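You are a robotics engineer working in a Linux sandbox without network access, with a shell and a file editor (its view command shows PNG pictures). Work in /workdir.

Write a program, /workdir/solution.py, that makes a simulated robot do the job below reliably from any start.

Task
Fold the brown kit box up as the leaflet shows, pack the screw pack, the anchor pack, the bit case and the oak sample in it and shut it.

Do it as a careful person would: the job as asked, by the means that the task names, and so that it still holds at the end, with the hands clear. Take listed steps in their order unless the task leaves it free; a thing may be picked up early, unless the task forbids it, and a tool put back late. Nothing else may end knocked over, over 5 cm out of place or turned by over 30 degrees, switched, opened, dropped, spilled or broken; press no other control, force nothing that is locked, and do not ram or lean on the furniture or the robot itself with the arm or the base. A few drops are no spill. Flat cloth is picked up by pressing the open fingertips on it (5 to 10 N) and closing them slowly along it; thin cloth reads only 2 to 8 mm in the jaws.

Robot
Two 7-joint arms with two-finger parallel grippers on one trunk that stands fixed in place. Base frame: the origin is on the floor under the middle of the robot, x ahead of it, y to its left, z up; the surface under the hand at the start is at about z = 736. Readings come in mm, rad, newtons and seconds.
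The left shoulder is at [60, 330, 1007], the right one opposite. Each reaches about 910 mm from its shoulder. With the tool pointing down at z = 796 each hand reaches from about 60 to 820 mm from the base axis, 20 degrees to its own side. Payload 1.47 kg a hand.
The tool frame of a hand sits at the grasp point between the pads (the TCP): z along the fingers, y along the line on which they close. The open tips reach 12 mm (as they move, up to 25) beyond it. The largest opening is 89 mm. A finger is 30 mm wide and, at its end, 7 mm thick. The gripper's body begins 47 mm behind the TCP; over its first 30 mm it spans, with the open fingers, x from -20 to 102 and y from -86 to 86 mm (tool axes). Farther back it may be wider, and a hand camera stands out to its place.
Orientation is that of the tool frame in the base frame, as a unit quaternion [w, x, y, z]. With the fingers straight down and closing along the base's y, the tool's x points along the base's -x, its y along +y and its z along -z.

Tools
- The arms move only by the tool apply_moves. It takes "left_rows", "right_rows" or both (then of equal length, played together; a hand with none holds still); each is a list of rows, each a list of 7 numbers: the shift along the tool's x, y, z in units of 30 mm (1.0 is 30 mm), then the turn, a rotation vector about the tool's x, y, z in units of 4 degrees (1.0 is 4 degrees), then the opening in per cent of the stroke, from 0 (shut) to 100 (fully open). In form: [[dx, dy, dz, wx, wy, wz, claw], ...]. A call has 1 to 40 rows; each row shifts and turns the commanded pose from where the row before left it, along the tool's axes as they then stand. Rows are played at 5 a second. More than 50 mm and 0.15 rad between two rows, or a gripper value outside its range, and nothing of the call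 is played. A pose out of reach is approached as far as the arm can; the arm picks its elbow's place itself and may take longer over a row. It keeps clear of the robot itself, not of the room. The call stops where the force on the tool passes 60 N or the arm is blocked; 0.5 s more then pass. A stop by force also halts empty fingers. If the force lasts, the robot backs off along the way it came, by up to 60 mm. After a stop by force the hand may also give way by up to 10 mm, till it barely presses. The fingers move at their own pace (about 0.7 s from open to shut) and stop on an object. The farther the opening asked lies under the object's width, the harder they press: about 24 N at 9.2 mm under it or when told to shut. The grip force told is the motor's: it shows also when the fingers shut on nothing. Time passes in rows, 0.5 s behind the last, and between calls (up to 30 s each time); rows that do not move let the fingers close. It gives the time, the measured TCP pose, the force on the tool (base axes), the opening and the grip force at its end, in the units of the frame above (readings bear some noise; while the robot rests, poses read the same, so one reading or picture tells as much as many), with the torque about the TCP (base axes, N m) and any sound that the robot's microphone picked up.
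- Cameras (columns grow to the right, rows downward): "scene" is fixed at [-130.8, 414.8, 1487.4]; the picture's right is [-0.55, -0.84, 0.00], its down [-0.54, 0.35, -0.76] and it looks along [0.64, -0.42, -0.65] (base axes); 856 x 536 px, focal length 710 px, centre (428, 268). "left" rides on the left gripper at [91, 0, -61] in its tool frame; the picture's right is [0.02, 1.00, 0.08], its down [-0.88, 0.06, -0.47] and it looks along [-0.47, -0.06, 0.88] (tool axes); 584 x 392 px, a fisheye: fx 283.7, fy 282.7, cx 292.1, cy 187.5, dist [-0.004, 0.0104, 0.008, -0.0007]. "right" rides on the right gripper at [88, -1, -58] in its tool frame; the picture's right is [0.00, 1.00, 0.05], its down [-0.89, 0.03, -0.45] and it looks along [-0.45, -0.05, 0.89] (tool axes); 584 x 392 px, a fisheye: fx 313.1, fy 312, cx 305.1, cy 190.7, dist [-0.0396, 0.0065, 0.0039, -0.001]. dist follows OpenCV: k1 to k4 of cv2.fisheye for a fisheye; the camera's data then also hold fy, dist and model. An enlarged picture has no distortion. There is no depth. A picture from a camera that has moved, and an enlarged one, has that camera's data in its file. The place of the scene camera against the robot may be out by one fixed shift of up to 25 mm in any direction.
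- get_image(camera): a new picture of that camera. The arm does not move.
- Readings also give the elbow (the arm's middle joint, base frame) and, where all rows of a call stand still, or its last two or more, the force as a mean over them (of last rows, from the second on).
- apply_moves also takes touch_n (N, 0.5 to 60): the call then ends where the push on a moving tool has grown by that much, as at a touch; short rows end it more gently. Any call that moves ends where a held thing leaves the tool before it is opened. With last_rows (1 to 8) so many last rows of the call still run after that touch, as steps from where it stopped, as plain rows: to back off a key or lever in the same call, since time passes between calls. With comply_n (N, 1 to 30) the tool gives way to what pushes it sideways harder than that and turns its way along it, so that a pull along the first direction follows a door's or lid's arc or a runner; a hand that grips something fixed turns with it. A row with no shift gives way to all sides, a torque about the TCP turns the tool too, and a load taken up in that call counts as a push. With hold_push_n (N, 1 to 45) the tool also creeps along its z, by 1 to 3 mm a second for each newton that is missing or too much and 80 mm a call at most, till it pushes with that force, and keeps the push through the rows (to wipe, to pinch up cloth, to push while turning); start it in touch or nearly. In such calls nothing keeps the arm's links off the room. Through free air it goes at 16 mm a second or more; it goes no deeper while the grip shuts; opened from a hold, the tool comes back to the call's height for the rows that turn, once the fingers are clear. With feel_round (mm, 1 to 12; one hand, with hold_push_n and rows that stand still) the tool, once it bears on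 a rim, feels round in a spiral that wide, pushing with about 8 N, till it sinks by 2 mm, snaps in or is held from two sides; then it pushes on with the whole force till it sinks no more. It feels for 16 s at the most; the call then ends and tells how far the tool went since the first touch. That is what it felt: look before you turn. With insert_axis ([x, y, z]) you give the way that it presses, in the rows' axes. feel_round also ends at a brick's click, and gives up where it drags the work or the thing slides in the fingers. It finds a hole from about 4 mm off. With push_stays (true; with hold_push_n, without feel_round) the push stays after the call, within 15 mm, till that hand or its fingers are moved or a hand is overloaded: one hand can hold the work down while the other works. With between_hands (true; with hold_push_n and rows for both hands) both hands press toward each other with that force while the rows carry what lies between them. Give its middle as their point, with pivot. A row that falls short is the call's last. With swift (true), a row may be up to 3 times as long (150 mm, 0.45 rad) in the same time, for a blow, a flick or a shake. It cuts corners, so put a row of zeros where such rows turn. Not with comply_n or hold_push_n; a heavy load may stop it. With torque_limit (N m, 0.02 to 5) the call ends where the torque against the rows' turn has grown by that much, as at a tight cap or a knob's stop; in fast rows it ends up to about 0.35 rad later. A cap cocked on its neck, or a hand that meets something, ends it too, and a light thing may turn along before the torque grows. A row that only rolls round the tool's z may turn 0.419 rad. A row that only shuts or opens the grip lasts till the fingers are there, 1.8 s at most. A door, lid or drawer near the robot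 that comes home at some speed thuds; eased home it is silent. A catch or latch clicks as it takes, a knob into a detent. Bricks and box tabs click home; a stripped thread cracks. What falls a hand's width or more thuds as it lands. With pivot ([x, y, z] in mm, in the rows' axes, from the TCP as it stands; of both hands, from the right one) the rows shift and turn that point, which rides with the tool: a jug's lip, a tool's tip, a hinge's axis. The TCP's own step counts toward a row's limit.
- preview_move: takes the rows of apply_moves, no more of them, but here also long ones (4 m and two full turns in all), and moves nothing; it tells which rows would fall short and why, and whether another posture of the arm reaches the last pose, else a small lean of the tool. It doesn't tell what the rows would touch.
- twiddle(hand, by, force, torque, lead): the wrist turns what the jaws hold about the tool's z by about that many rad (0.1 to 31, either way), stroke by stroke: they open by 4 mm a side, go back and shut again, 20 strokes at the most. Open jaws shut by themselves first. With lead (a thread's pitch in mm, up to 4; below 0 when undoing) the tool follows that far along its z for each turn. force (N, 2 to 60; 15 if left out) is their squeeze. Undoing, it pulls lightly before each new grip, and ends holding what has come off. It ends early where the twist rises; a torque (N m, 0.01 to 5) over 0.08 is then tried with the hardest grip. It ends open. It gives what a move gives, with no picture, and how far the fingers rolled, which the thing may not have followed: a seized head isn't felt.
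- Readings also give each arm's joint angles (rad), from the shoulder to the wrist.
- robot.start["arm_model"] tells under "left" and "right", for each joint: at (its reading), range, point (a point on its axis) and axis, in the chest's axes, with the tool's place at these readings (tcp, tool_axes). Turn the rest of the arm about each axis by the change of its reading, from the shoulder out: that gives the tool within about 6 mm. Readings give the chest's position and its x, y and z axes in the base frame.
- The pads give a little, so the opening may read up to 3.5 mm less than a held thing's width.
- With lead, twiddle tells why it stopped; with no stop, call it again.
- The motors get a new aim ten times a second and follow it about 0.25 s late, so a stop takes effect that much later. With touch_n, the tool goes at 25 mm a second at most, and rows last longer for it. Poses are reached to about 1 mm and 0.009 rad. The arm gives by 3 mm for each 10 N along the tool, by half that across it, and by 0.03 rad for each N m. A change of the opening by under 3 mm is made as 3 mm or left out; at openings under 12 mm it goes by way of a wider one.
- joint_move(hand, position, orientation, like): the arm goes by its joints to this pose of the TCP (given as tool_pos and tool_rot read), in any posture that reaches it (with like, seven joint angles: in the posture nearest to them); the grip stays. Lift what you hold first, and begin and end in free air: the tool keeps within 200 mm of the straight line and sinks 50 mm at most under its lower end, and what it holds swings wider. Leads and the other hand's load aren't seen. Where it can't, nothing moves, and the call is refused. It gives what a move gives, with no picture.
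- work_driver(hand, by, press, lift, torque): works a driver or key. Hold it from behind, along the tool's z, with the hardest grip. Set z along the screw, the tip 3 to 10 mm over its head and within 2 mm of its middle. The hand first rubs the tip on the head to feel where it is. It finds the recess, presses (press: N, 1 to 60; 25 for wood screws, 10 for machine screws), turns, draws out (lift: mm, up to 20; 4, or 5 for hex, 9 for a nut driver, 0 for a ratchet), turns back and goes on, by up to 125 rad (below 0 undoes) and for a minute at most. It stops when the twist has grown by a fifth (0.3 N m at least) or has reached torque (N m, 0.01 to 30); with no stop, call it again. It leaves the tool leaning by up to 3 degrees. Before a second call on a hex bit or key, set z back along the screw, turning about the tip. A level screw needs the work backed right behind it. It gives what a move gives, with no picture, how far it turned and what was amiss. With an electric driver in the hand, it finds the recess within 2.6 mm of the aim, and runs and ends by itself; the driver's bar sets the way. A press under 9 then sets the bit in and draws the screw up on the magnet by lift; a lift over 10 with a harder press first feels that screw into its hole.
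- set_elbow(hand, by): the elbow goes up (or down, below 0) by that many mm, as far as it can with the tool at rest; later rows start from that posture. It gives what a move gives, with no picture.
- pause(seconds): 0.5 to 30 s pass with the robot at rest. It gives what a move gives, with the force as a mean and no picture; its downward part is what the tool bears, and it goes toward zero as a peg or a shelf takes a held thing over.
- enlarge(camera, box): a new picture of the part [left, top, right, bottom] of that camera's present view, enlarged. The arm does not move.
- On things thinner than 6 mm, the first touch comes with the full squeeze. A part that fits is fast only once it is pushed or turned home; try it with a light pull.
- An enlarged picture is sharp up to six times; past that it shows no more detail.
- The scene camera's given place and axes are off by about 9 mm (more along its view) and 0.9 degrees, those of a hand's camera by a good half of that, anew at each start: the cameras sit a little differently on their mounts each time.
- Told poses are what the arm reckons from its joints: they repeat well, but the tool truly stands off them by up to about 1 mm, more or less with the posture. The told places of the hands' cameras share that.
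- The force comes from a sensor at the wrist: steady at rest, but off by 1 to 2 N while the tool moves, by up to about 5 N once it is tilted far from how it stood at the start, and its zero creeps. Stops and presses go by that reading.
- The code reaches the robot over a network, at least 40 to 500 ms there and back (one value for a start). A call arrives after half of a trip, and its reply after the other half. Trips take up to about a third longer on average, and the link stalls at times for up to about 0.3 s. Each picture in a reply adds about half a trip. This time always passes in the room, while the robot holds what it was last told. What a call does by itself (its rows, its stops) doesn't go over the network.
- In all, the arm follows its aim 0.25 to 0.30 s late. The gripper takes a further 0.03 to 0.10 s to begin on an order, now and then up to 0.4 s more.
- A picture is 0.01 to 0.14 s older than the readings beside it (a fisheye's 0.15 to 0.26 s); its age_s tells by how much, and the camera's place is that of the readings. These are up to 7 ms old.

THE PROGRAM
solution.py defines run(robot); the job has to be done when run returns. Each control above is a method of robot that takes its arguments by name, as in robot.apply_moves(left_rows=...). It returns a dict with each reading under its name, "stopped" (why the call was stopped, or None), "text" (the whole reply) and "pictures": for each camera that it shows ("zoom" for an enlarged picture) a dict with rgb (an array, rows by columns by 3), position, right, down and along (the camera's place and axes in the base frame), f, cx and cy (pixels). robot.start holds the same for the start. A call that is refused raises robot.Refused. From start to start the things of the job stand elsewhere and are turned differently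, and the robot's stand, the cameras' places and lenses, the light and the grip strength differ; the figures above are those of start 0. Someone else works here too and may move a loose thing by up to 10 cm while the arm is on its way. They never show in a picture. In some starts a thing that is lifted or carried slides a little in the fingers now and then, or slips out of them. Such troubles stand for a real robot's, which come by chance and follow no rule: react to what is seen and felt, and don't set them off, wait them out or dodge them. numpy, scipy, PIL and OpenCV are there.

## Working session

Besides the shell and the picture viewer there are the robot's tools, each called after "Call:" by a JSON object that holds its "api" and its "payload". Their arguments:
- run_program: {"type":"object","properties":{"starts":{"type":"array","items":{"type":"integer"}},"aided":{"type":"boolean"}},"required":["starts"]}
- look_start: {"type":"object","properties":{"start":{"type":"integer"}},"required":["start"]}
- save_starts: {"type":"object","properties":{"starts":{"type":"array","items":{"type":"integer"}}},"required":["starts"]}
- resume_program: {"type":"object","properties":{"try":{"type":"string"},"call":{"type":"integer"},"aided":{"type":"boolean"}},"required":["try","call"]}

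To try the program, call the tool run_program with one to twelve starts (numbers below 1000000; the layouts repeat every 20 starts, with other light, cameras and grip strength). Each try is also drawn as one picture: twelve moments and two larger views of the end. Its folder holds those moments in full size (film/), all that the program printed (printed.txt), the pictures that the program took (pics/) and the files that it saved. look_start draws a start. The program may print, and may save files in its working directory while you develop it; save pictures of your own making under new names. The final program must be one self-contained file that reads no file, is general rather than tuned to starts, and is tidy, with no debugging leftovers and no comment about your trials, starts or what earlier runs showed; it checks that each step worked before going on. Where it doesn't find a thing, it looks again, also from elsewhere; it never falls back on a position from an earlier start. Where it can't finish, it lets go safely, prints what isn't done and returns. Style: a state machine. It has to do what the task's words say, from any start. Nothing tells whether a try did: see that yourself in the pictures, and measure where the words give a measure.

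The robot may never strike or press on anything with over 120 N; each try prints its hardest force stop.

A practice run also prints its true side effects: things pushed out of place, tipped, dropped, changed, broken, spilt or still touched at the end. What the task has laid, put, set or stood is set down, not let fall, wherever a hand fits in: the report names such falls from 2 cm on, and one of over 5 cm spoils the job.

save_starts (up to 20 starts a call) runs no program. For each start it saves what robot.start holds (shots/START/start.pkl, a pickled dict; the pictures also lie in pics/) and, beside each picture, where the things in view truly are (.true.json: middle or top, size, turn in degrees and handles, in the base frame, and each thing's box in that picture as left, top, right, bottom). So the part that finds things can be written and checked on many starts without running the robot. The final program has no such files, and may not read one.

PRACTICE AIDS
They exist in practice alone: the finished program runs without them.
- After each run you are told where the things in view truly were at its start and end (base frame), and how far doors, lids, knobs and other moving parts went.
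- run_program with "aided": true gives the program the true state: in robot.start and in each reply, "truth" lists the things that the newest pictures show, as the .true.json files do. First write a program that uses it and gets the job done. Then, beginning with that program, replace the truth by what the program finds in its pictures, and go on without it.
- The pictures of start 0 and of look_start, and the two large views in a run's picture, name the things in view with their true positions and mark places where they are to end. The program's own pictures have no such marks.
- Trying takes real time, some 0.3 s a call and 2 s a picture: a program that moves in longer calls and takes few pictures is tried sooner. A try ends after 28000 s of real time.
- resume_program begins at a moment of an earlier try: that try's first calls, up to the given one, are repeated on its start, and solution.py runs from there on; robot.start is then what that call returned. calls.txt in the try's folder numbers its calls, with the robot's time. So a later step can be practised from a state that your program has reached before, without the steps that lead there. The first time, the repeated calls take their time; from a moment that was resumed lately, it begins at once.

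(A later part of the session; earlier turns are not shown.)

```bash
cd /workdir && cat src/c_vision.py
```

```text
# ---------------------------------------------------------------- seeing

DARK = 70


class View:
    """One picture.  `mount` corrects its camera's told place: a turn (rad) and a shift, in the camera's axes."""

    def __init__(self, camera, picture, mount):
        self.camera, self.lens, self.mount = camera, picture, mount
        self.told = Frame(picture['position'], np.column_stack([picture[k] for k in ('right', 'down', 'along')]))
        self.rgb = np.asarray(picture['rgb'], np.float32)
        soft = cv2.GaussianBlur(self.rgb, (0, 0), 0.7) + 12
        self.log = np.log(soft)
        self.light = soft.max(axis=2)

    @property
    def frame(self):
        return self.told * Frame(self.mount[3:], cv2.Rodrigues(self.mount[:3])[0])

    def tone(self, hue):
        return self.log @ hue.astype(np.float32)

    def project(self, points):
        lens = self.lens
        x, y, z = np.moveaxis(self.frame.into(points), -1, 0)
        if lens.get('model') == 'fisheye':
            r = np.hypot(x, y) + 1e-9
            angle = np.minimum(np.arctan2(r, z), 1.7)
            scale = angle * np.polyval([*lens['dist'][::-1], 1], angle ** 2) / r
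        else:
            scale = 1 / np.maximum(z, 20)
        return np.stack([lens['cx'] + lens['f'] * x * scale, lens['cy'] + lens.get('fy', lens['f']) * y * scale], -1)

    def shows(self, pixels, margin=3):
        rows, columns = self.light.shape
        inside = np.all((pixels > margin) & (pixels < np.array([columns, rows]) - 1 - margin), axis=-1)
        off_centre = np.hypot(pixels[..., 0] - self.lens['cx'], pixels[..., 1] - self.lens['cy'])
        return inside & (off_centre < 0.97 * self.lens['f'])

    def cover(self, outlines):
        """The pixels inside any of these closed outlines in the room."""
        mask = np.zeros(self.light.shape, np.uint8)
        steps = np.arange(8)[None, :, None] / 8
        for corners in outlines:
            rim = corners[:, None] + steps * (np.roll(corners, -1, 0) - corners)[:, None]
            cv2.fillPoly(mask, [np.round(self.project(rim.reshape(-1, 3)) * 8).astype(np.int32)], 1, shift=3)
        return mask

    def hide(self, shape):
        """Treat what this shape covers like the dark fingers, as out of sight."""
        self.light[grow(self.cover(shape.faces()), 10) > 0] = 0

    def hue_of(self, shape):
        """The hue angle of the most colourful quarter of what the shape covers."""
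        colours = self.rgb[self.cover(shape.faces()[-1:]) > 0]
        vivid = colours[np.argsort(-np.ptp(colours, axis=1))[:len(colours) // 4 + 1]].mean(axis=0)
        return float(cv2.cvtColor(vivid[None, None], cv2.COLOR_RGB2HSV)[0, 0, 0])

    def level(self, shape):
        """The picture scaled from 0 for the table's hue to 1 for the shape's."""
        mask, tone = self.cover(shape.faces()), self.tone(shape.hue)
        ring = (grow(mask, 20) > mask) & (self.light > DARK)
        inside = (mask > 0) & (self.light > DARK + 25)
        if ring.sum() < 100 or inside.sum() < 100:
            return np.zeros_like(tone)
        table, own = np.percentile(tone[ring], 25), np.median(tone[inside])
        return np.clip((tone - table) / max(own - table, 0.1), 0, 1).astype(np.float32)


def grow(mask, cells):
    """The mask widened by so many cells, or narrowed if they are negative."""
    return (cv2.dilate if cells > 0 else cv2.erode)(mask.astype(np.uint8), np.ones((2 * abs(cells) + 1,) * 2))


def sample(image, pixels):
    pixels = pixels.astype(np.float32)
    return cv2.remap(image, pixels[..., 0], pixels[..., 1], cv2.INTER_LINEAR, borderMode=cv2.BORDER_REPLICATE)


def edge_points(edges, index, along, face):
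    start, end, half = np.moveaxis(edges[index], 1, 0)
    return start + (end - start) * along[:, None] + half * face[:, None]


class Outline:
    """Points on a shape's expected outline in one view, each paired with the edge found near it."""

    def __init__(self, view, shape, search):
        self.view = view
        edges = shape.edges()
        lengths = np.linalg.norm(edges[:, 1] - edges[:, 0], axis=1)
        spots = [(i, (k + 1) / (n + 1)) for i, n in enumerate((lengths / 6 - 0.5).astype(int)) for k in range(n)]
        index, along = np.array([i for i, _ in spots]), np.array([t for _, t in spots])
        mask = view.cover(shape.faces())

        middle = edge_points(edges, index, along, 0 * along)
        pixels = view.project(middle)
        normal = (view.project(edge_points(edges, index, along + 0.01, 0 * along)) - pixels)[:, ::-1] * (1, -1)
        normal /= np.linalg.norm(normal, axis=1, keepdims=True) + 1e-9

        def across(image, offsets):
            return sample(image, pixels[:, None] + normal[:, None] * np.asarray(offsets, float)[None, :, None])

        normal[across(mask, [5])[:, 0] > across(mask, [-5])[:, 0]] *= -1
        face = np.sign(np.sum((view.project(edge_points(edges, index, along, 0 * along + 1)) - pixels) * normal, axis=1))
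        # The cut edge of card that lies on the table is dark, so there only the top face's edge shows.
        face[(edges[index, 2, 2] > 0.45 * CARD) & (middle[:, 2] < shape['z'] + 2 * CARD)] = 1
        pixels = view.project(edge_points(edges, index, along, face))
        usable = view.shows(pixels, 6) & across(mask, [-2, -4]).all(1) & ~across(mask, [4, 6, 8]).any(1)
        within, without = across(view.light, [-4, 4]).T
        usable &= (np.maximum(within, without) > DARK) & (without > 0.4 * within)
        self.expected = int(usable.sum())

        offsets = np.arange(-search - 4, search + 4.1, 0.5)
        level = view.level(shape)
        profile = across(level, offsets)
        sums = np.cumsum(profile, axis=1)
        inner, outer = (sums[:, 7:-9] - sums[:, 1:-15]) / 6, (sums[:, 15:-1] - sums[:, 9:-7]) / 6
        best = np.argmax(inner - outer - 0.1 * np.abs(offsets[8:-8]) / search, axis=1)
        rows = np.arange(len(best))
        usable &= (inner[rows, best] > 0.5) & ((inner - outer)[rows, best] > 0.25)
        light = across(view.light, offsets)
        usable &= light[rows, best + 16] > 0.4 * light[rows, best]

        near = best[:, None] + np.arange(1, 14)
        colours = across(view.rgb, offsets)[rows[:, None], near]
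        change = np.maximum(np.diff(np.linalg.norm(colours - colours[:, :1], axis=2), axis=1), 1e-3) ** 3
        shift = np.sum(change * (offsets[near[:, 1:]] - 0.25), axis=1) / change.sum(axis=1)
        self.spots = index[usable], along[usable], face[usable]
        self.normal = normal[usable]
        self.found = (pixels + normal * shift[:, None])[usable]

    def misses(self, edges):
        return np.sum((self.view.project(edge_points(edges, *self.spots)) - self.found) * self.normal, axis=1)


MOUNT_DOUBT = np.array([0.01, 0.01, 0.01, 4, 4, 8])


def fit(shape, views, doubts, searches, mounts=()):
    """Adjust the values named in `doubts` (and the given camera mounts, in place) to the edges in the views.

    Returns the shape, the share of the expected outline that fits, and how uncertain each value still is."""
    names = list(doubts)
    prior = np.array([shape[n] for n in names] + [0] * 6 * len(mounts))
    doubt = np.array([doubts[n] for n in names] + list(MOUNT_DOUBT) * len(mounts), float)
    state = np.concatenate([prior[:len(names)], *mounts])

    def adopt(values):
        for i, mount in enumerate(mounts):
            mount[:] = values[len(names) + 6 * i:][:6]
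        return shape.changed(dict(zip(names, values)))

    def misses(values):
        edges = adopt(values).edges()
        return np.concatenate([outline.misses(edges) for outline in outlines])

    for search in searches:
        outlines = [Outline(view, adopt(state), search) for view in views]
        miss = misses(state)
        slope = np.column_stack([(misses(state + nudge) - miss) / 0.01 for nudge in np.diag(doubt) * 0.01])
        step = np.zeros(len(state))
        for scale in (search, search / 2, search / 4, search / 4):
            weight = 1 / (1 + ((miss + slope @ step) / scale) ** 2) ** 2 / max(1, search / 3) ** 2
            stiffness = slope.T @ (slope * weight[:, None]) + np.eye(len(state))
            step = np.linalg.solve(stiffness, (prior - state) / doubt - slope.T @ (weight * miss))
        state = state + step * doubt
    share = np.sum(np.abs(misses(state)) < 1.5) / max(1, sum(outline.expected for outline in outlines))
    spread = np.sqrt(np.diag(np.linalg.inv(stiffness))) * doubt
    return adopt(state), share, dict(zip(names, spread))


def overlap_with(views, shape):
    """A function that tells how well a shape like this one covers what has its hue in the views."""
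    gains = [(view.level(shape) - 0.6) * (view.light > DARK) for view in views]
    return lambda other: sum(float(gain[view.cover(other.faces()) > 0].sum()) for view, gain in zip(views, gains))


def climb(shape, views, steps):
    """Change the named values, in ever smaller steps, for as long as the shape covers more of its hue."""
    overlap = overlap_with(views, shape)
    best = overlap(shape)
    for scale in (1, 1, 1, 1, 0.5, 0.5, 0.25, 0.25):
        for name, step in steps.items():
            for other in [shape.changed({name: shape[name] + way * step * scale}) for way in SIDES]:
                score = overlap(other)
                if score > best + 10:
                    shape, best = other, score
    return shape


class TopView:
    """A level grid in the room, on which pictures are laid out as seen from above."""

    def __init__(self, low, high, z, pitch):
        self.low, self.pitch = np.array(low, float), pitch
        x, y = np.meshgrid(*[np.arange(a, b, pitch) for a, b in zip(low, high)])
        self.points = np.dstack([x, y, np.full(x.shape, z)])

    def lay(self, view, image):
        """The image on the grid, and where the view has a clear sight of the grid."""
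        pixels = view.project(self.points)
        return sample(image, pixels), view.shows(pixels) & (sample(view.light, pixels) > DARK)

    def cell(self, points):
        return (np.asarray(points)[..., :2] - self.low) / self.pitch

    def place(self, cells):
        return np.asarray(cells) * self.pitch + self.low

    def cover(self, outlines):
        mask = np.zeros(self.points.shape[:2], np.uint8)
        for corners in outlines:
            cv2.fillPoly(mask, [np.round(self.cell(corners)).astype(np.int32)], 1)
        return mask

    def tint(self, view, box):
        """How each cell's hue (red over green, green over blue) differs from the table's, and where that is seen."""
        hues, seen = self.lay(view, cv2.blur(-np.diff(view.log, axis=2), (3, 3)))
        seen &= self.lay(view, grow(view.cover(box.faces()), 3))[0] == 0
        middle = np.clip(view.frame.origin[0], 540, 720), 50
        likely = seen & np.all(np.abs(self.points[..., :2] - middle) < (130, 520), axis=2)
        if likely.sum() < 200:
            return hues, seen & False
        table, nearness = hues[likely], np.linalg.norm(self.points[likely] - view.frame.origin, axis=1) ** -3
        usual = np.percentile(table, 40, axis=0, weights=nearness, method='inverted_cdf')
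        for _ in range(4):
            usual = np.average(table, axis=0, weights=nearness * (np.exp(-np.sum((table - usual) ** 2, axis=1) / 0.005) + 1e-9))
        return hues - usual, seen


TYPICAL_SIZE = {'w': 210.0, 'd': 155.0, 'h': 49.0}


def spot_blank(views, table_z):
    """A first guess of where the flat blank lies: where its shape is warm in hue and its surroundings are cold."""
    grid = TopView((-50, -700), (1050, 800), table_z, 5)
    total, count = 0, 1e-6
    for view in views:
        warmth, seen = grid.lay(view, view.tone(Box.hue))
        if seen.sum() > 500:
            cold, warm = np.percentile(warmth[seen], (10, 96))
            total, count = total + seen * (np.clip((warmth - cold) / max(warm - cold, 0.2), 0, 1) - 0.5), count + seen
    picture = (total / count).astype(np.float32)
    around = TopView((-400, -400), (401, 401), table_z, grid.pitch)
    best = -np.inf, None
    for yaw in range(0, 360, 3):
        box = Box({**TYPICAL_SIZE, 'yaw': yaw, 'z': table_z})
        shape = around.cover(box.faces())
        pattern = 2.0 * shape - grow(shape, 4) - 0.7 * grow(shape, -5)
        _, score, _, cell = cv2.minMaxLoc(cv2.filter2D(picture, -1, pattern, borderType=cv2.BORDER_CONSTANT))
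        if score > best[0]:
            best = score, box.changed(dict(zip('xy', grid.place(cell))))
    return best[1]


def edge_pair(view, frame, size, span):
    """The two edges of a block's top that cross this frame's x about `size` apart: their middle, distance and clarity."""
    marks = np.arange(-size / 2 - 28, size / 2 + 29)
    pixels = view.project(frame.out(np.dstack(np.meshgrid(marks, np.arange(-span / 2, span / 2, 2), Thing.thickness))))
    strip = cv2.blur(sample(view.log, pixels), (1, 2))
    steps = np.linalg.norm(np.gradient(strip, axis=1), axis=2) * view.shows(pixels)
    ridges = np.percentile(cv2.morphologyEx(steps, cv2.MORPH_TOPHAT, np.ones((1, 7))), 30, axis=0)
    clarity = ridges / (ridges + 0.015)
    # A side that faces the camera shows its foot as well.
    x, _, z = frame.into(view.frame.origin)
    feet = np.interp(marks + (x - marks) * Thing.thickness / z, marks, clarity)
    low, high = [clarity + 0.3 * np.minimum(feet, clarity) * (way * (x - marks) > 0) for way in (-1, 1)]
    scores = low[:, None] + high - 20 * ((marks - marks[:, None]) / size - 1) ** 2
    first, last = np.unravel_index(np.argmax(scores), scores.shape)
    return (marks[first] + marks[last]) / 2, marks[last] - marks[first], scores.max(), min(clarity[[first, last]])


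def fit_block(thing, view, turns):
    """The thing, shifted, sized and turned by one of these angles to the clearest edges near it."""
    length, width = THINGS[thing.name][:2]
    best = -np.inf, thing
    for yaw in thing['yaw'] + turns:
        frame = thing.changed({'yaw': yaw}).frame
        ends = edge_pair(view, frame, length, 0.7 * width)
        sides = edge_pair(view, frame * Frame(axes=turn(Z, 90)), width, 0.8 * length)
        middle, size, scores, clarity = zip(ends, sides)
        if sum(scores) > best[0]:
            values = *frame.out(vec(*middle))[:2], yaw, *size, min(clarity)
            best = sum(scores), thing.changed(dict(zip(('x', 'y', 'yaw', 'length', 'width', 'clarity'), values)))
    return best[1]


def spot_things(view, box, name):
    """What looks like this thing on the table in this view.  Each sighting has the values `clarity` and `hue`."""
    length, width, hue, (low, high) = THINGS[name]
    grid = TopView((200, -700), (1000, 800), box['z'] + 12, 4)
    usual = Thing(name, {'z': box['z'], 'length': length, 'width': width})
    tint, seen = grid.tint(view, box)
    gloss = tint * (seen & (np.linalg.norm(tint, axis=2) < 0.2))[..., None]
    tint -= np.dstack([cv2.medianBlur(np.uint8(part * 500 + 128), 31) - 128.0 for part in np.moveaxis(gloss, 2, 0)]) / 500
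    strength = np.linalg.norm(tint, axis=2)
    like = (np.degrees(np.arctan2(tint[..., 1], tint[..., 0])) - low) % 360 < high - low
    light = np.clip(grid.lay(view, view.rgb[..., 1])[0], 0, 255).astype(np.uint8)
    white = light > 1.15 * cv2.medianBlur(light, 31)
    own = seen * np.where(like, np.minimum(strength / 0.2, 1), -np.minimum(strength / 0.4, 1))
    own = np.where(seen & white & (strength < 0.45), np.maximum(own, 0.5), own).astype(np.float32)
    bare = (seen & (strength < 0.09) & ~white).astype(np.float32)

    around, yaws = TopView((-84, -84), (85, 85), 0, grid.pitch), range(0, 180, 10)
    scores = []
    for yaw in yaws:
        inside = around.cover(usual.changed({'yaw': yaw}).faces())
        ring = grow(inside, 5) - grow(inside, 1)
        filled, clear = cv2.filter2D(own, -1, inside / inside.sum()), cv2.filter2D(bare, -1, ring / ring.sum())
        scores.append((filled + clear / 3) * (filled > 0.3) * (clear > 0.42))
    scores, found = np.array(scores), []
    for _ in range(4):
        index, row, column = np.unravel_index(np.argmax(scores), scores.shape)
        if scores[index, row, column] <= 0:
            break
        thing = usual.changed({**dict(zip('xy', grid.place((column, row)))), 'yaw': yaws[index]})
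        scores *= 1 - grow(grid.cover(thing.faces()), 3)
        for turns in (np.arange(-90, 90, 3), np.arange(-3, 4)):
            thing = fit_block(thing, view, turns)
        inside = grid.cover(thing.faces())
        ring = grow(inside, 5) > grow(inside, 1)
        if thing['clarity'] > 0.35 and own[inside > 0].sum() > 0.25 * inside.sum() and bare[ring].mean() > 0.42:
            found.append(thing.changed({'hue': view.hue_of(thing)}))
    return [thing for thing in found if abs(wrap(thing['hue'] - hue)) < 25]


class TableMap:
    """Where the table is and what stands on it.  `things` is the caller's own record, and may change."""

    def __init__(self, views, box, things):
        self.grid = grid = TopView((100, -650), (1000, 800), box['z'], 4)
        self.things = things
        bare, count = 0, 0
        for view in views:
            tint, seen = grid.tint(view, box)
            bare, count = bare + (seen & (np.linalg.norm(cv2.blur(tint, (3, 3)), axis=2) < 0.06)), count + seen
        bare = grow(grow(bare > 0.3 * count, -2), 2)
        _, labels, stats, middles = cv2.connectedComponentsWithStats(grow(bare, -4))
        large = [i for i in range(1, len(stats)) if stats[i, cv2.CC_STAT_AREA] > 600 and grid.place(middles[i])[0] > 400]
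        top = np.zeros_like(bare)
        if large:
            cv2.fillConvexPoly(top, cv2.convexHull(cv2.findNonZero(grow(np.isin(labels, large), 5))), 1)
        loose = grow(grid.cover(box.faces()), 3) | grow(grid.cover([thing.faces()[0] for thing in things.values()]), 5)
        free = grow(grow(bare | loose | (grow(top, -6) == 0) & (grid.points[..., 0] < 550), 3), -2)

        def depth(mask):
            return cv2.distanceTransform(mask, cv2.DIST_L2, 5) * grid.pitch

        self.clearances, self.margins = depth(free) - depth(1 - free), depth(top) - depth(1 - top)

    def clearance(self, points):
        """How far the points are from anything on the table except the box."""
        gaps = [thing.gap(points) - 3 for thing in self.things.values()]
        return np.min([sample(self.clearances, self.grid.cell(points)), *gaps], axis=0)

    def margin(self, points):
        """How far inside the table's edge the points lie."""
        return sample(self.margins, self.grid.cell(points))

    def fences(self):
        """Points over the outline of whatever stands on the table and is not part of the job."""
        outline = self.grid.points[(-16 < self.clearances) & (self.clearances < -10)][::3]
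        for thing in self.things.values():
            outline = outline[thing.gap(outline) > 20]
        return np.vstack([outline + Z * z for z in (30, 90, 150)])
```

```bash
cd /workdir && cat src/d_robot.py src/z_run.py
```

```text
# ---------------------------------------------------------------- moving

STROKE, FINGER_WIDTH = 0.888, 30
WRIST_TO_TCP, WRIST_OFFSET, ARM_LENGTH, ARM_FOLDED = 247, 76, 649, 180
CRUISE_HEIGHT, CRUISE_REACH = 245, 600
FREE_AIR = {'step': 40, 'swing': 8, 'elbow': 60}

Goal = namedtuple('Goal', 'frame claw', defaults=(None, None))


def tip_length(opening):
    """How far the fingertips reach beyond the TCP at this opening."""
    return 25.3 - 0.00266 * (opening - 19) ** 2


def pointing(camera, lean=(0, 0)):
    """Tool axes: fingers down, the camera on the given side, the wrist leaning along `lean` by its length."""
    side, lean = unit(vec(*camera)), vec(*lean)
    axes = np.column_stack([side, np.cross(side, Z), -Z])
    return turn(np.cross(Z, lean), norm(lean)) @ axes if norm(lean) > 1e-6 else axes


def tool_at(tip, axes, claw=0, pad=None):
    """The goal with the point between the fingertips at `tip`, or else the end of the pad on the side `pad`."""
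    origin = vec(*tip) - axes[:, 2] * tip_length(claw * STROKE)
    if pad is not None:
        origin -= axes[:, 1] * np.sign(axes[:, 1] @ pad) * claw * STROKE / 2
    return Goal(Frame(origin, axes), claw)


SHUT_FINGERS = np.array([(x, y * (4.5 + 0.06 * z), -z) for x in (-15, 15) for y in SIDES for z in range(44)])


def against(crease, along, normal, axes, radius, length):
    """The goal with the shut fingers against the back of a panel of this length, their tip `radius` from its crease."""
    a, b = (SHUT_FINGERS @ axes.T @ np.column_stack([along, normal])).T
    tips = SHUT_FINGERS[:, 2] == 0
    shift = radius - a[tips][np.argmax(b[tips])]
    return tool_at(crease + along * shift - normal * (b[a + shift < length].max() + CARD / 2), axes)


class Link:
    """The robot's controls, its newest readings and the cameras' mounts."""

    def __init__(self, robot):
        self.robot = robot
        self.readings = dict(robot.start)
        self.mounts = {camera: np.zeros(6) for camera in ('left', 'right', 'scene')}
        self.clicks = 0

    def call(self, control, **arguments):
        try:
            reply = getattr(self.robot, control)(**arguments)
        except self.robot.Refused as refusal:
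            raise Trouble(f'the robot refused a move ({refusal})')
        self.readings.update(reply)
        self.clicks += sum(line.count('click') for line in reply['text'].split('\n') if line.startswith('heard'))
        return reply

    def look(self, camera):
        return View(camera, self.call('get_image', camera=camera)['pictures'][camera], self.mounts[camera])

    def move(self, paths, step=20, swing=7, wait=0, elbow=150, **options):
        """Take each hand through its goals, in step with the other.  Tells whether a touch ended the move.

        Long turns are made in parts, and an elbow that has swung aside by more than `elbow` is raised after each."""
        rows, stages = {hand: [] for hand in paths}, []
        now = {hand: Goal(hand.pose, hand.claw) for hand in paths}
        for stage, goals in enumerate(zip(*paths.values())):
            goals = {hand: Goal(goal.frame or now[hand].frame, now[hand].claw if goal.claw is None else goal.claw)
                     for hand, goal in zip(paths, goals)}
            changes = {hand: now[hand].frame.inverse() * goals[hand].frame for hand in paths}
            turns = {hand: Rotation.from_matrix(changes[hand].axes).as_rotvec() for hand in paths}
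            count = int(max(max(norm(changes[hand].origin) / step, np.degrees(norm(turns[hand])) / swing)
                            for hand in paths)) + 1
            for hand in paths:
                for i in range(count):
                    shift = changes[hand].origin @ cv2.Rodrigues(turns[hand] * i / count)[0] / count
                    claw = np.interp(i + 1, (0, count), (now[hand].claw, goals[hand].claw))
                    rows[hand].append([*shift / 30, *np.degrees(turns[hand]) / count / 4, np.clip(claw, 0, 100)])
            stages += [stage] * count
            now = goals
        stages += [max(stages, default=0)] * wait
        rows = {hand: np.array(rows[hand] + [[0] * 6 + [now[hand].claw]] * wait, float) for hand in paths}

        turning = 4 * np.max([np.linalg.norm(rows[hand][:, 3:6], axis=1) for hand in paths], axis=0)
        first = 0
        while first < len(stages):
            end = first + min(40, int(np.sum(np.cumsum(turning[first:]) < 48)))
            reply = self.call('apply_moves', **{f'{hand.name}_rows': rows[hand][first:end].tolist() for hand in paths}, **options)
            stop, row = reply['stopped'], re.search(r'stopped in row (\d+)', reply['text'])
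            first = min(end, first + int(row[1])) if stop and row else end
            for hand in paths:
                hand.claw = float(rows[hand][first - 1, 6])
            if 'left the tool' in reply['text']:
                rest = {hand: goals[stages[first - 1]:] for hand, goals in paths.items()}
                return self.move(rest, step, swing, wait, elbow, **options)
            if stop and 'as was asked' in stop:
                return True
            if stop:
                raise Trouble(f'a move was stopped ({stop})')
            for hand in paths:
                hand.raise_elbow(np.inf if options else elbow)
        for hand in paths:
            miss = norm(hand.pose.origin - now[hand].frame.origin)
            if 'hold_push_n' not in options and miss > 16 + 0.5 * norm(hand.force):
                raise Trouble(f'the {hand.name} hand fell {miss:.0f} mm short')
        return False


class Hand:
    """One arm.  Its goals and directions are given in the frame that `site` returns."""

    def __init__(self, link, name, site):
        self.link, self.name, self.site = link, name, site
        self.side = 1 if name == 'left' else -1
        self.shoulder = vec(60, 330 * self.side, 1007)
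        self.claw = float(np.clip(self.width / STROKE, 0, 100))

    @property
    def pose(self):
        w, *xyz = self.link.readings[f'{self.name}_tool_rot']
        return Frame(self.link.readings[f'{self.name}_tool_pos'], Rotation.from_quat([*xyz, w]).as_matrix())

    @property
    def here(self):
        return self.site().inverse() * self.pose

    @property
    def width(self):
        return self.link.readings[f'{self.name}_gripper_width']

    @property
    def force(self):
        return np.asarray(self.link.readings[f'{self.name}_force']) @ self.site().axes

    def tip(self, pad=None):
        return self.here.origin - tool_at((0, 0, 0), self.here.axes, self.width / STROKE, pad).frame.origin

    def shifted(self, *shifts):
        return [Goal(Frame(self.here.origin + vec(*shift), self.here.axes)) for shift in shifts]

    def placed(self, goals):
        return [Goal(goal.frame and self.site() * goal.frame, goal.claw) for goal in goals]

    def move(self, *goals, **options):
        return self.link.move({self: self.placed(goals)}, **options)

    def jaws(self, claw):
        self.move(Goal(claw=claw))

    def grips(self, thickness):
        return self.claw == 0 and abs(self.width - thickness) < 0.5 * thickness

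    def grip_wall(self, tip, axes, thickness):
        """Take hold of an upright wall from above, unless it is held already."""
        if not self.grips(thickness):
            self.travel(tool_at(tip + Z * 95, axes, 65))
            self.move(tool_at(tip, axes, 65), Goal(claw=20), step=25)
            self.jaws(0)
        if not self.grips(thickness):
            raise Trouble('a wall of the box was not gripped')

    def release(self, by=24):
        """Open the fingers a little and draw them back."""
        self.jaws(min(100, (self.width + by) / STROKE))
        self.move(*self.shifted(-70 * self.here.axes[:, 2]), step=25)

    def touch(self, depth, step=3, force=3):
        """Go down by `depth` at most; tells whether something was met."""
        return self.move(*self.shifted(-Z * depth), step=step, touch_n=force)

    def push(self, direction, force, *goals, **options):
        self.move(*goals, hold_push_n=force, insert_axis=(direction @ self.here.axes).tolist(), **options)

    @property
    def elbow_swing(self):
        """How far the elbow is from the upright plane through the shoulder and the wrist."""
        arm = self.pose.out(-Z * WRIST_TO_TCP) - self.shoulder
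        return (self.link.readings[f'{self.name}_elbow'] - self.shoulder) @ unit(np.cross(Z, arm))

    def raise_elbow(self, limit):
        for _ in range(2):
            if abs(self.elbow_swing) > limit:
                self.link.call('set_elbow', hand=self.name, by=150)

    def travel(self, *goals, wait=0):
        self.move(*goals, wait=wait, **FREE_AIR)

    def wrist_turn(self, pose):
        """How far the camera is turned from pointing away from the shoulder, at a pose in the room."""
        return wrap(bearing(pose.axes[:, 0]) - bearing(pose.out(-Z * WRIST_TO_TCP) - self.shoulder))

    def cruise(self, goal):
        """Travel to a goal by way of a height that clears the open lid, turning the wrist within its range."""
        def over(pose):
            arm = (pose.origin - self.shoulder) * (1, 1, 0)
            place = self.shoulder + arm * min(1, CRUISE_REACH / norm(arm))
            return Frame((*place[:2], max(pose.origin[2], self.site().origin[2] + CRUISE_HEIGHT)), pose.axes)

        first, last = over(self.pose), over(self.site() * goal.frame)
        middle = (first.origin + last.origin) / 2
        camera = bearing(middle - self.shoulder) + (self.wrist_turn(first) + self.wrist_turn(last)) / 2
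        way = first, Frame(middle, pointing((cos(camera), sin(camera)))), last
        self.travel(*[Goal(self.site().inverse() * pose) for pose in way], goal, wait=2)

    def jump(self, pose):
        """Go to a pose in the room by the joints, ending with the elbow up."""
        heading = bearing(pose.origin - pose.axes[:, 2] * WRIST_TO_TCP - self.shoulder)
        *xyz, w = Rotation.from_matrix(pose.axes).as_quat().tolist()
        posture = [-np.radians(heading), 0.2, 0, 1.5, 0, 1.2, np.radians(self.wrist_turn(pose))]
        self.link.call('joint_move', hand=self.name, position=pose.origin.tolist(), orientation=[w, *xyz],
                       like=[float(angle) for angle in posture])

    def reach_left(self, tcp, fingers):
        """How much more the arm could stretch or fold, with the TCP at these places and the fingers along these ways."""
        arm = tcp - fingers * WRIST_TO_TCP - self.shoulder
        along = np.sum(arm * fingers, axis=-1)
        across = np.linalg.norm(np.cross(arm, fingers), axis=-1)
        cramped = np.hypot(across, along) - ARM_FOLDED - 60 * (fingers[..., 2] > -cos(28))
        return np.minimum(ARM_LENGTH - np.hypot(across - WRIST_OFFSET, along), cramped)


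# What a step asks of the box's place: (hand, goal) to be reached, (x, y, radius) to be clear, (x, y, radius) of table.
Needs = namedtuple('Needs', 'reach clear table', defaults=((), (), ()))


def choose_place(box, table, needs):
    """The box, slid to the nearest place on the table that meets the needs; the same box if it may stay."""
    straight = 180 * round(box['yaw'] / 180)
    yaws = [box['yaw'], *np.arange(straight - 15, straight + 16, 3)]
    now = np.array([box['x'], box['y'], box['yaw']])
    places = np.array([(box['x'] + x, box['y'] + y, yaw)
                       for x in range(-200, 121, 10) for y in range(-150, 151, 15) for yaw in yaws])

    def carried(points, places):
        points, c, s = np.asarray(points, float), cos(places[:, 2:]), sin(places[:, 2:])
        return np.dstack([places[:, :1] + c * points[:, 0] - s * points[:, 1],
                          places[:, 1:2] + s * points[:, 0] + c * points[:, 1], 0 * c + points[:, 2]])

    def lack(amounts):
        return np.maximum(amounts, 0).max(axis=1) ** 2

    rim = box.frame.into(box.rim())
    rim = np.unique(np.round(rim[rim[:, 2] < 25] / 5), axis=0) * 5
    travel = np.hypot(*(places[:, :2] - now[:2]).T) + 3 * np.abs(places[:, 2] - now[2])
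    cost = 3 * (travel > 0) + travel / 100 + ((places[:, 2] - straight) / 7) ** 2 + ((places[:, 1] + 60 * cos(straight)) / 120) ** 2
    for share in (0.35, 0.7, 1):
        cost += lack(10 * share - table.clearance(carried(rim, now + share * (places - now)))) / 20
    floor = [(s * box['w'] / 2, e * box['d'] / 2, -15) for s in SIDES for e in SIDES]
    for discs, room in ((needs.clear, table.clearance), ([*needs.table, *floor], table.margin)):
        if discs:
            cost += lack(np.array(discs)[:, 2] - room(carried(discs, places))) / 25
    for hand, goal in needs.reach:
        tcp, tips = (carried([goal.frame.out(Z * z)], places) for z in (0, 1))
        cost += lack(25 - hand.reach_left(tcp + Z * box['z'], tips - tcp)) / 25
    best = np.argmin(cost)
    return box.changed(dict(zip(('x', 'y', 'yaw'), places[best]))) if travel[best] > 0 else box


GRIP_HEIGHT = 6
# The room that the open fingers, the gripper's body and its camera take up: two corners each, in the tool's frame.
HAND_BLOCKS = np.array([((-15, -58, -40), (15, 58, 14)), ((-45, -86, -260), (45, 86, -40)), ((0, -30, -120), (125, 30, -40))])


def crowding(pose, points):
    """How deep any of the points lies in the room that a hand needs at this pose."""
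    local = pose.into(points)[:, None]
    return max(0, np.minimum(local - HAND_BLOCKS[:, 0], HAND_BLOCKS[:, 1] - local).min(axis=2).max() + 10)


def finger_room(thing, others):
    """Where the fingers have room beside a thing: a frame on it, with y along the jaws, and their opening."""
    length, width = thing['length'], thing['width']
    holds = [(Frame(X * shift * length), width) for shift in (0, 0.3, -0.3, 0.45, -0.45)] + [(Frame(axes=turn(Z, 90)), length)]
    options = [(hold, across + spare) for hold, across in holds for spare in (26, 16, 9) if across + spare < 100 * STROKE]

    def room(option):
        hold, opening = option
        tips = [(x, s * (opening / 2 + y), 0) for x in (-15, 0, 15) for y in (0, 8) for s in SIDES]
        return min([3, *[other.gap((thing.frame * hold).out(tips)).min() for other in others]])

    return max(options, key=room)


def choose_grip(hand, hold, obstacles):
    """The hand's pose in the frame of a hold: upright and square, where reach and room allow."""
    best = np.inf, None
    for skew in (0, -12, 12, -25, 25):
        for along in (vec(cos(skew), sin(skew)) * s for s in SIDES):
            for lean in (0, 15, 25, 33, 40):
                grip = tool_at(Z * (GRIP_HEIGHT + 8 * sin(lean)), pointing(along, -along * lean), 45).frame
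                poses = [hold * grip * Frame(-Z * back) for back in (0, 50, 100)]
                short = max(15 - hand.reach_left(pose.origin, pose.axes[:, 2]) for pose in poses)
                cost = (10 * (lean > 0) + lean / 10 + abs(skew) / 3 + 3 * max(0, short)
                        + max(crowding(pose, obstacles) for pose in poses) / 2
                        + np.interp(abs(hand.wrist_turn(poses[0])), (0, 140, 170), (0, 3, 100)))
                if cost < best[0]:
                    best = cost, grip
    return best[1]


def choose_spot(hand, table, obstacles):
    """A place on the table, near the hand, where it has room to set a thing down and to grip it from above."""
    spots = table.grid.points[::8, ::8]
    cost = (np.maximum(85 - table.clearance(spots), 0) + np.maximum(70 - table.margin(spots), 0)
            + np.maximum(np.linalg.norm((spots - hand.shoulder)[..., :2], axis=2) - 650, 0)
            + np.linalg.norm((spots - hand.pose.origin)[..., :2], axis=2) / 10)
    cost += np.maximum(140 - np.linalg.norm(spots[..., None, :2] - obstacles[:, :2], axis=3).min(axis=2), 0)
    return spots.reshape(-1, 3)[np.argmin(cost)]


    def withdraw(self):
        """Set down what is carried, let go of the box and lift both hands clear."""
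        if self.load and self.load.held():
            with suppress(Trouble):
                self.set_aside()
        self.load = self.holder = None
        for hand in self.hands:
            with suppress(Trouble):
                if hand.claw < 15 and hand.width > CARD / 2:
                    hand.release()
                hand.move(*hand.shifted(Z * max(0, 130 - hand.tip()[2])), step=25)


STATES = [
    (Job.survey, 'finding the box'),
    (Job.fold_far_side, 'folding the far side wall'),
    (Job.fold_near_side, 'folding the near side wall'),
    (Job.fold_back_ears, 'folding the back ears'),
    (Job.fold_front_ears, 'folding the front ears'),
    (Job.crease_inner_wall, 'creasing the inner wall'),
    (Job.roll_front_wall, 'rolling the front wall'),
    (Job.lock_tabs, 'locking the tabs'),
    (Job.raise_back_wall, 'raising the back wall'),
    (Job.fold_wings, "folding the lid's wings"),
    (Job.fold_flap, "folding the lid's flap"),
    *[(partial(Job.pack, name=name), f'packing the {name}') for name in THINGS],
    (Job.shut_lid, 'shutting the lid'),
]
ATTEMPTS = 3


def run(robot):
    job, state, failures = Job(robot), 0, Counter()
    while state < len(STATES):
        try:
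            STATES[state][0](job)
            state += 1
        except Trouble as trouble:
            failures[state] += 1
            job.withdraw()
            if failures[state] == ATTEMPTS:
                print(f'Stopped, because {trouble}. Not done: {", ".join(words for _, words in STATES[state:])}.')
                return
```

```bash
cd /workdir && sed -n 1,360p src/e_job.py
```

```text
# ---------------------------------------------------------------- the job

EARS = [('ear', s, e) for e in SIDES for s in SIDES]
SIDE_WALLS, WINGS = [[(part, s) for s in SIDES] for part in ('side', 'wing')]
LID_PARTS = ['back', 'lid', 'flap', *WINGS]
LID_GRIP = 32
PARK = 260, 250
PLACE_DOUBT = {'x': 15, 'y': 15, 'yaw': 5}


class Wall:
    """A wall that is raised about its crease by the pad of a hand's outer finger."""

    def __init__(self, hand, crease, away, camera):
        self.hand, self.crease, self.away, self.camera = hand, crease, away, camera

    def pad(self, out, up, lean=6, claw=100):
        tip = self.crease + self.away * out + Z * up
        return tool_at(tip, pointing(self.camera, self.away * lean), claw, self.away)

    def on(self, angle, radius, lean=8, claw=100):
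        """The pad against the outer face of the wall when that stands at this angle."""
        out, up = polar(angle, radius) + polar(angle - 90, CARD / 2)
        return self.pad(out, up + CARD / 2, lean, claw)

    def point(self, folds, lengths, outside=0):
        """Where a chain of panels ends that begins with the wall; or a point that far outside its end."""
        out, up = chain(folds, lengths, outside)
        return self.crease + self.away * out + Z * (up + CARD / 2)

    def pinch(self, folds, lengths, claw=0):
        """The fingers along both faces of the last of a chain of panels."""
        return tool_at(self.point(folds, lengths), pointing(self.camera, self.away * (90 - sum(folds))), claw)

    def fork(self, radius, folds, lengths):
        """One pad on the outer face of the wall, and the other on that of the last of a chain of panels."""
        outer = chain(folds[:1], [radius], CARD / 2)
        span = (chain(folds, lengths, CARD / 2) - outer) * (-1, 1)
        return self.pad(outer[0], outer[1] + CARD / 2, bearing(span), norm(span) / STROKE)

    def arc(self, radius, *angles):
        """Goals that take the pad, from where it is, along an arc like this one."""
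        steps = [polar(angle, radius) - polar(angles[0], radius) for angle in angles[1:]]
        return self.hand.shifted(*[self.away * out + Z * up for out, up in steps])

    def pad_distance(self):
        return (self.hand.tip(self.away) - self.crease) @ self.away

    def pry(self, length):
        """Push on the edge of the flat wall and lift it by friction, so that it springs back to just off the table."""
        hand = self.hand
        hand.travel(self.pad(length + 6, 80))
        hand.move(self.pad(length + 6, 7), step=35)
        for force in (12, 14, 16, 18):
            free = hand.force
            hand.touch(hand.tip(self.away)[2] + 5, step=2)
            inward = -6 * self.away - Z * (1 - (hand.force - free)[2] / 3)
            hand.push(-self.away, force, *hand.shifted(inward / 2, inward), wait=6)
            edge = self.pad_distance()
            if edge < length - 22:
                raise Trouble('the box gave way')
            hand.move(*self.arc(length, 0, 4, 9, 15, 21, 28, 35, 41), wait=5)
            lifted = norm(hand.force - free) > 1.5
            hand.move(self.pad(edge + 16, length * sin(41)), self.pad(edge + 16, 8), self.pad(edge + 7, 4), step=25)
            if lifted:
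                return
        raise Trouble('the edge of the card did not lift')

    def seize(self, length, radius):
        """With the pad under the edge of a flap of this length: lift the flap and grip it `radius` from the crease."""
        hand = self.hand
        hand.move(*[self.on(a, length - 18, lean) for a, lean in ((16, 40), (28, 48), (40, 50))], step=12)
        hand.move(self.on(40, length - 18, 50, 25), self.on(40, radius, 50, 25), self.pinch([40], [radius], 15), step=8)
        hand.jaws(0)
        if not hand.grips(CARD):
            raise Trouble('the card was not gripped')


def polar(angle, radius):
    return radius * np.array([cos(angle), sin(angle)])


def chain(folds, lengths, outside=0):
    """Where a chain of panels ends, as (out, up) from its first crease; or a point that far outside the end."""
    return sum(map(polar, np.cumsum(folds), lengths)) + polar(sum(folds) - 90, outside)


class Load(namedtuple('Load', 'hand thing grip width')):
    """A thing in a hand; `grip` is the hand's pose in the thing's frame, and `width` the opening at which it holds."""

    def thing_now(self):
        frame = self.hand.pose * self.grip.inverse()
        return self.thing.changed({**dict(zip('xyz', frame.origin)), 'yaw': bearing(frame.axes[:, 0])})

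    def held(self):
        return self.hand.claw == 0 and abs(self.hand.width - self.width) < 8

    def plain(self):
        """Whether it is held from straight above, across its middle."""
        return abs(self.grip.axes[0, 0]) > 0.99 and abs(self.grip.origin[0]) < 1


class Bench:
    """What is known of the table and what lies on it, and the means of looking at the box and holding it."""

    def __init__(self, robot):
        self.link = Link(robot)
        self.box = self.table = self.holder = None
        self.hands = [Hand(self.link, name, self.site) for name in ('left', 'right')]
        self.front_hand, self.back_hand = self.hands
        self.far = -X
        self.things, self.packed = {}, {}
        self.load = None

    def site(self):
        return self.box.frame if self.box else Frame()

    def end(self, hand):
        """The way from the box's middle to this hand's own end of it."""
        return -Y if hand is self.front_hand else Y

    def together(self, paths, **options):
        self.link.move({hand: hand.placed(goals) for hand, goals in paths.items()}, **options)

    def note(self, values):
        self.box = self.box.changed(values)

    def look_with_both(self, x, y, spread, z, camera, lean):
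        """Pictures from both hands, which stand mirrored about y; the arguments are the left hand's, in the room."""
        goals = {hand: [tool_at((x, y + hand.side * spread, z), pointing(*np.multiply((camera, lean), (1, hand.side))))]
                 for hand in self.hands}
        self.link.move(goals, wait=3, **FREE_AIR)
        return [self.link.look(hand.name) for hand in self.hands]

    def note_things(self, views):
        """Update where the things lie that show in these views, and return those."""
        sightings = [thing for view in views for name in THINGS if name not in self.packed
                     for thing in spot_things(view, self.box, name)]
        seen = {}
        for thing in sorted(sightings, key=lambda thing: thing.misfit(self.things)):
            if all(other.gap(thing.frame.origin) > 8 for other in seen.values()):
                seen.setdefault(thing.name, thing)
        self.things.update(seen)
        return seen

    def lookout(self, hand, x=0, height=150):
        end = self.end(hand)
        return tool_at(self.far * x + end * 125 + Z * height, pointing(end, end * 8))

    def parked(self, hand):
        return norm(hand.tip() - self.end(hand) * PARK[0] - Z * PARK[1]) < 25

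    def park(self, hand):
        if not self.parked(hand):
            hand.cruise(tool_at(self.end(hand) * PARK[0] + Z * PARK[1], pointing(self.far + self.end(hand))))

    def look(self, hand):
        view = self.link.look(hand.name)
        if self.load:
            view.hide(self.load.thing_now())
        return view

    def recognise(self, views, folds=()):
        """Update the box's place and the angles of the named folds; tells whether it was seen."""
        known = self.box
        loose = [name for name in (*EARS, *SIDE_WALLS) if known[name] > 5 and known['inner'] < 45]
        loose += LID_PARTS if known['back'] > 5 else []
        doubts = {**PLACE_DOUBT, **{name: 6 for name in (*loose, *folds)}}
        from_above = [view for view in views if view.told.origin[2] > known['z'] + 120]
        for shifts in ({}, {'x': 24, 'y': 24, 'yaw': 6}):
            guess = climb(known, from_above, {**shifts, **{name: 12 for name in folds}})
            box, share, spread = fit(guess, views, doubts, (10, 6, 4, 3))
            if share > 0.38 and max(spread['x'], spread['y']) < 1:
                self.note({name: box[name] for name in (*PLACE_DOUBT, *folds)})
                return True
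        return False

    def locate(self, hand, *folds):
        """Look at the box with this hand, from several places if need be."""
        views = [self.look(self.other(hand))]
        for x, height in ((0, 150), (-70, 200), (40, 170)):
            hand.travel(self.lookout(hand, x, height), wait=2)
            views.append(self.look(hand))
            if self.recognise(views, folds):
                return
        raise Trouble('the box was not seen as expected')

    def other(self, hand):
        return self.back_hand if hand is self.front_hand else self.front_hand

    def drag(self, needs):
        """Slide the blank, lightly held between a pad at either end, until its place meets the needs."""
        for _ in range(3):
            place = choose_place(self.box, self.table, needs)
            if place is self.box:
                return
            self.let_go()
            ends = {}
            for hand, panel in ((self.front_hand, 'inner'), (self.back_hand, 'flap')):
                y = self.box.panels()[panel][1][0 if panel == 'inner' else 1, 1]
                spots = np.array([(x, y, 0) for x in ((0, -15, 15) if panel == 'inner' else (0, -30, 30, -55, 55))])
                finger = [self.box.frame.out(spots + self.end(hand) * 10)]
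                room = np.minimum(self.table.clearance(finger), 30) + np.minimum(self.table.margin(finger), 20) / 4
                ends[hand] = Wall(hand, spots[np.argmax(room)], self.end(hand), self.far)
            self.together({hand: [end.pad(6, 90)] for hand, end in ends.items()}, **FREE_AIR)
            self.together({hand: [end.pad(6, 8)] for hand, end in ends.items()}, step=30)
            heights = {hand: hand.tip(end.away)[2] - 0.6 if hand.touch(13, step=2) else 0 for hand, end in ends.items()}
            shift = self.box.frame.into(place.frame.origin)
            stages = [Frame(shift * t, turn(Z, t * (place['yaw'] - self.box['yaw']))) for t in np.linspace(0, 1, 9)]
            way = [(stages[0], 6), *[(stage, -3.5) for stage in stages], (stages[-1], 5)]
            self.together({hand: [Goal(stage * end.pad(out, heights[hand]).frame) for stage, out in way]
                           for hand, end in ends.items()}, step=10)
            self.box = place
            self.together({hand: hand.shifted(Z * 100) for hand in ends}, step=30)
            self.together({hand: [self.lookout(hand)] for hand in ends}, **FREE_AIR)
            self.locate(self.front_hand)

    def hold(self, hand):
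        """Press the floor of the box on the table with this hand's open fingers."""
        if self.holder is hand:
            return
        self.let_go()
        end = self.end(hand)
        spot, lean, claw = (40, 25, 80) if hand is self.front_hand else (self.box['d'] / 2 - 32, 33, 70)
        if self.box['ear', 1, 1]:
            claw = min(claw, (self.box['w'] - 2 * self.box['h'] - 72) / STROKE)
        above, near = [tool_at(end * spot + Z * z, pointing(end, end * lean), claw) for z in (85, 20)]
        hand.travel(above)
        hand.move(near, step=35)
        if not hand.touch(25, step=4):
            raise Trouble('the floor of the box was not felt')
        hand.push(-Z, 38, wait=7, push_stays=True)
        self.holder = hand
        self.locate(self.other(hand))

    def let_go(self):
        if self.holder:
            self.holder.travel(*self.holder.shifted(Z * 20, Z * 100), self.lookout(self.holder))
        self.holder = None


class Job(Bench):
    """The states of the job.  Each returns when its result is confirmed, or raises Trouble."""

    def survey(self):
        table_z, self.box = 740, None
        for hand in self.hands:
            hand.jump(tool_at((450, 50 + hand.side * 420, table_z + 270), pointing((0, hand.side))).frame)
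        ends = self.look_with_both(450, 50, 420, table_z + 270, (0, 1), (0, 0))
        views = self.look_with_both(450, 50, 230, table_z + 270, (0, 1), (0, 0))
        views += self.look_with_both(510, 50, 220, table_z + 220, (1, 0), (-22, 0))
        mounts = [self.link.mounts[hand.name] for hand in self.hands]
        doubts = {**PLACE_DOUBT, 'z': 15, 'w': 15, 'd': 15, 'h': 5}
        box = fit(spot_blank(views, table_z), views, doubts, (16, 16, 10, 6, 4), mounts)[0]
        x, y, z = box.frame.out(Y * 60)
        views += self.look_with_both(min(x, 560), y, 150, z + 130, (0, 1), (0, 10))
        box, share, _ = fit(box, views, doubts, (8, 5, 3, 3), mounts)
        if share < 0.45:
            raise Trouble('the flat box was not found')
        self.box = box
        self.far = X * np.sign(cos(box['yaw']))
        self.front_hand, self.back_hand = self.hands[::-int(self.far[0])]

        hand = self.front_hand
        hand.move(*[tool_at((0, -40, z), pointing(-Y)) for z in (60, 14)], step=30)
        if not hand.touch(22, step=2):
            raise Trouble('the flat box was not felt')
        felt = box.changed({'z': box['z'] + hand.tip()[2] - CARD})
        hand.travel(*hand.shifted(Z * 30), self.lookout(hand))
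        self.box = fit(felt, views, {**doubts, 'z': 0.2}, (4, 3, 3), mounts)[0]
        self.note_things(views + ends)
        self.table = TableMap(views + ends, self.box, self.things)

    def side_wall(self, away):
        return Wall(self.front_hand, away * self.box['w'] / 2 - Y * 30, away, -Y)

    def fold_side(self, away):
        w, _, h = self.box.size
        hand, name = self.front_hand, ('side', int(away[0]))
        wall = self.side_wall(away)
        edge = away[0] * (w / 2 + h)
        self.drag(Needs([(hand, wall.pad(h + 16, 80))], [(edge, y, 50) for y in (-50, 0)], [(edge + away[0] * 10, -30, 25)]))
        self.hold(self.back_hand)
        if self.box[name] < 10:
            wall.pry(h)
            free = hand.force
            hand.push(-away, 6, wait=7)
            wall.crease += away * (wall.pad_distance() - (h - 3))
            hand.push(-away, 6, *wall.arc(h, 14, 20, 27, 34, 41, 49, 57, 65), step=10)
        else:
            hand.travel(wall.pad(h + 10, 80), wall.pad(h + 10, 5))
            free = hand.force
            hand.move(wall.pad(h - 8, 5), *[wall.on(a, h - 10) for a in (20, 40, 60)], step=10)
        hand.move(wall.on(80, h - 10), *[wall.on(a, h - 12) for a in (95, 110, 122, 132)], step=12)
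        hand.move(wall.on(134, h - 12), wait=25)
        resisted = norm(hand.force - free) > 1.2
        hand.move(wall.on(110, h - 10), wall.on(80, h - 10), wall.pad(35, h - 5), wall.pad(35, 80))
        if not resisted:
            raise Trouble('a side wall did not fold')
        self.note({name: 78})
        self.locate(hand)

    def fold_far_side(self):
        self.fold_side(self.far)

    def fold_near_side(self):
        self.fold_side(-self.far)

    def fold_ears(self, hand, angle, wait, rest):
        w, d, h = self.box.size
        end = self.end(hand)

        def behind(s, a, radius=36, z=15):
            along, normal = end * cos(a) - s * X * sin(a), end * sin(a) + s * X * cos(a)
            crease = s * X * (w / 2 + 1) + end * (d / 2 - 3)
            tip = crease + radius * along + normal * (CARD / 2 + np.abs(normal) @ (5, 14, 0)) + Z * (z + 7 * max(0, sin(a)))
            return tool_at(tip, pointing(end, 10 * (X * normal[0] + end)))

        far_corner = tool_at(self.far * (w / 2 - 10) - Y * (d / 2 + 10) + Z * h, pointing(Y, self.far * 29 + Y * 8))
        far_room = [(self.far[0] * (w / 2 + x), y, 45) for x, y in ((40, d / 2 + 35), (80, -30), (80, -d / 2 - 45))]
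        self.drag(Needs([(self.front_hand, far_corner), *[(hand, behind(s, -40, 40, 75)) for s in SIDES]],
                        [*far_room, (0, -d / 2 - 2 * h - 15, 35)]))
        self.hold(self.other(hand))
        ears = [('ear', s, int(end[1])) for s in SIDES]
        for s, ear in zip(SIDES, ears):
            if self.box[ear] < rest:
                hand.move(behind(s, -40, 40, 75), behind(s, -40, 40), step=40)
                hand.move(*[behind(s, a) for a in (*range(-20, 60, 20), *range(60, angle, 15), angle)], step=15, wait=wait)
                hand.move(*[behind(s, a) for a in (110, 85, 60)], behind(s, 60, z=80))
                self.note({ear: rest})
        self.locate(hand)
        overlap = overlap_with([self.look(hand)], self.box)
        self.note({ear: 5 for ear in ears if overlap(self.box.changed({ear: 5})) > overlap(self.box) + 300})
        if min(self.box[ear] for ear in ears) < rest:
            raise Trouble('an ear did not stay folded in')

    def fold_back_ears(self):
        self.fold_ears(self.back_hand, 162, 15, 88)

    def fold_front_ears(self):
        self.fold_ears(self.front_hand, 154, 0, 82)

    def front_wall(self):
        return Wall(self.front_hand, -Y * self.box['d'] / 2, -Y, self.far)

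    def crease_inner_wall(self):
        """Fold the inner wall over the flat front wall once, so that it later rolls without bending that wall."""
        self.hold(self.back_hand)
        hand, wall, h = self.front_hand, self.front_wall(), self.box['h']
        length = 2 * h + 4
        wall.pry(length)
        hand.move(wall.pad(length + 6, 4, 38), wall.pad(length - 14, 4, 38), step=8)
        wall.seize(length, h)
        hand.jaws(8)
        twist = [(30, 15, 0), (20, 35, 0), (14, 55, 0), (10, 75, 1), (8, 92, 3), (8, 108, 5)]
        hand.move(*[wall.pinch((a, fold), (h, beyond), 8) for a, fold, beyond in twist], step=8, wait=5)
        lift = [(15, 85), (30, 65), (45, 52), (60, 45), (75, 40), (92, 35)]
        hand.move(*[wall.pinch(folds, (h, 5), 8) for folds in lift], step=8, wait=15)
        hand.move(*[wall.pinch(folds, (h, 5), 8) for folds in ((75, 45), (60, 50), (47, 50))], step=8)
        hand.release()
```

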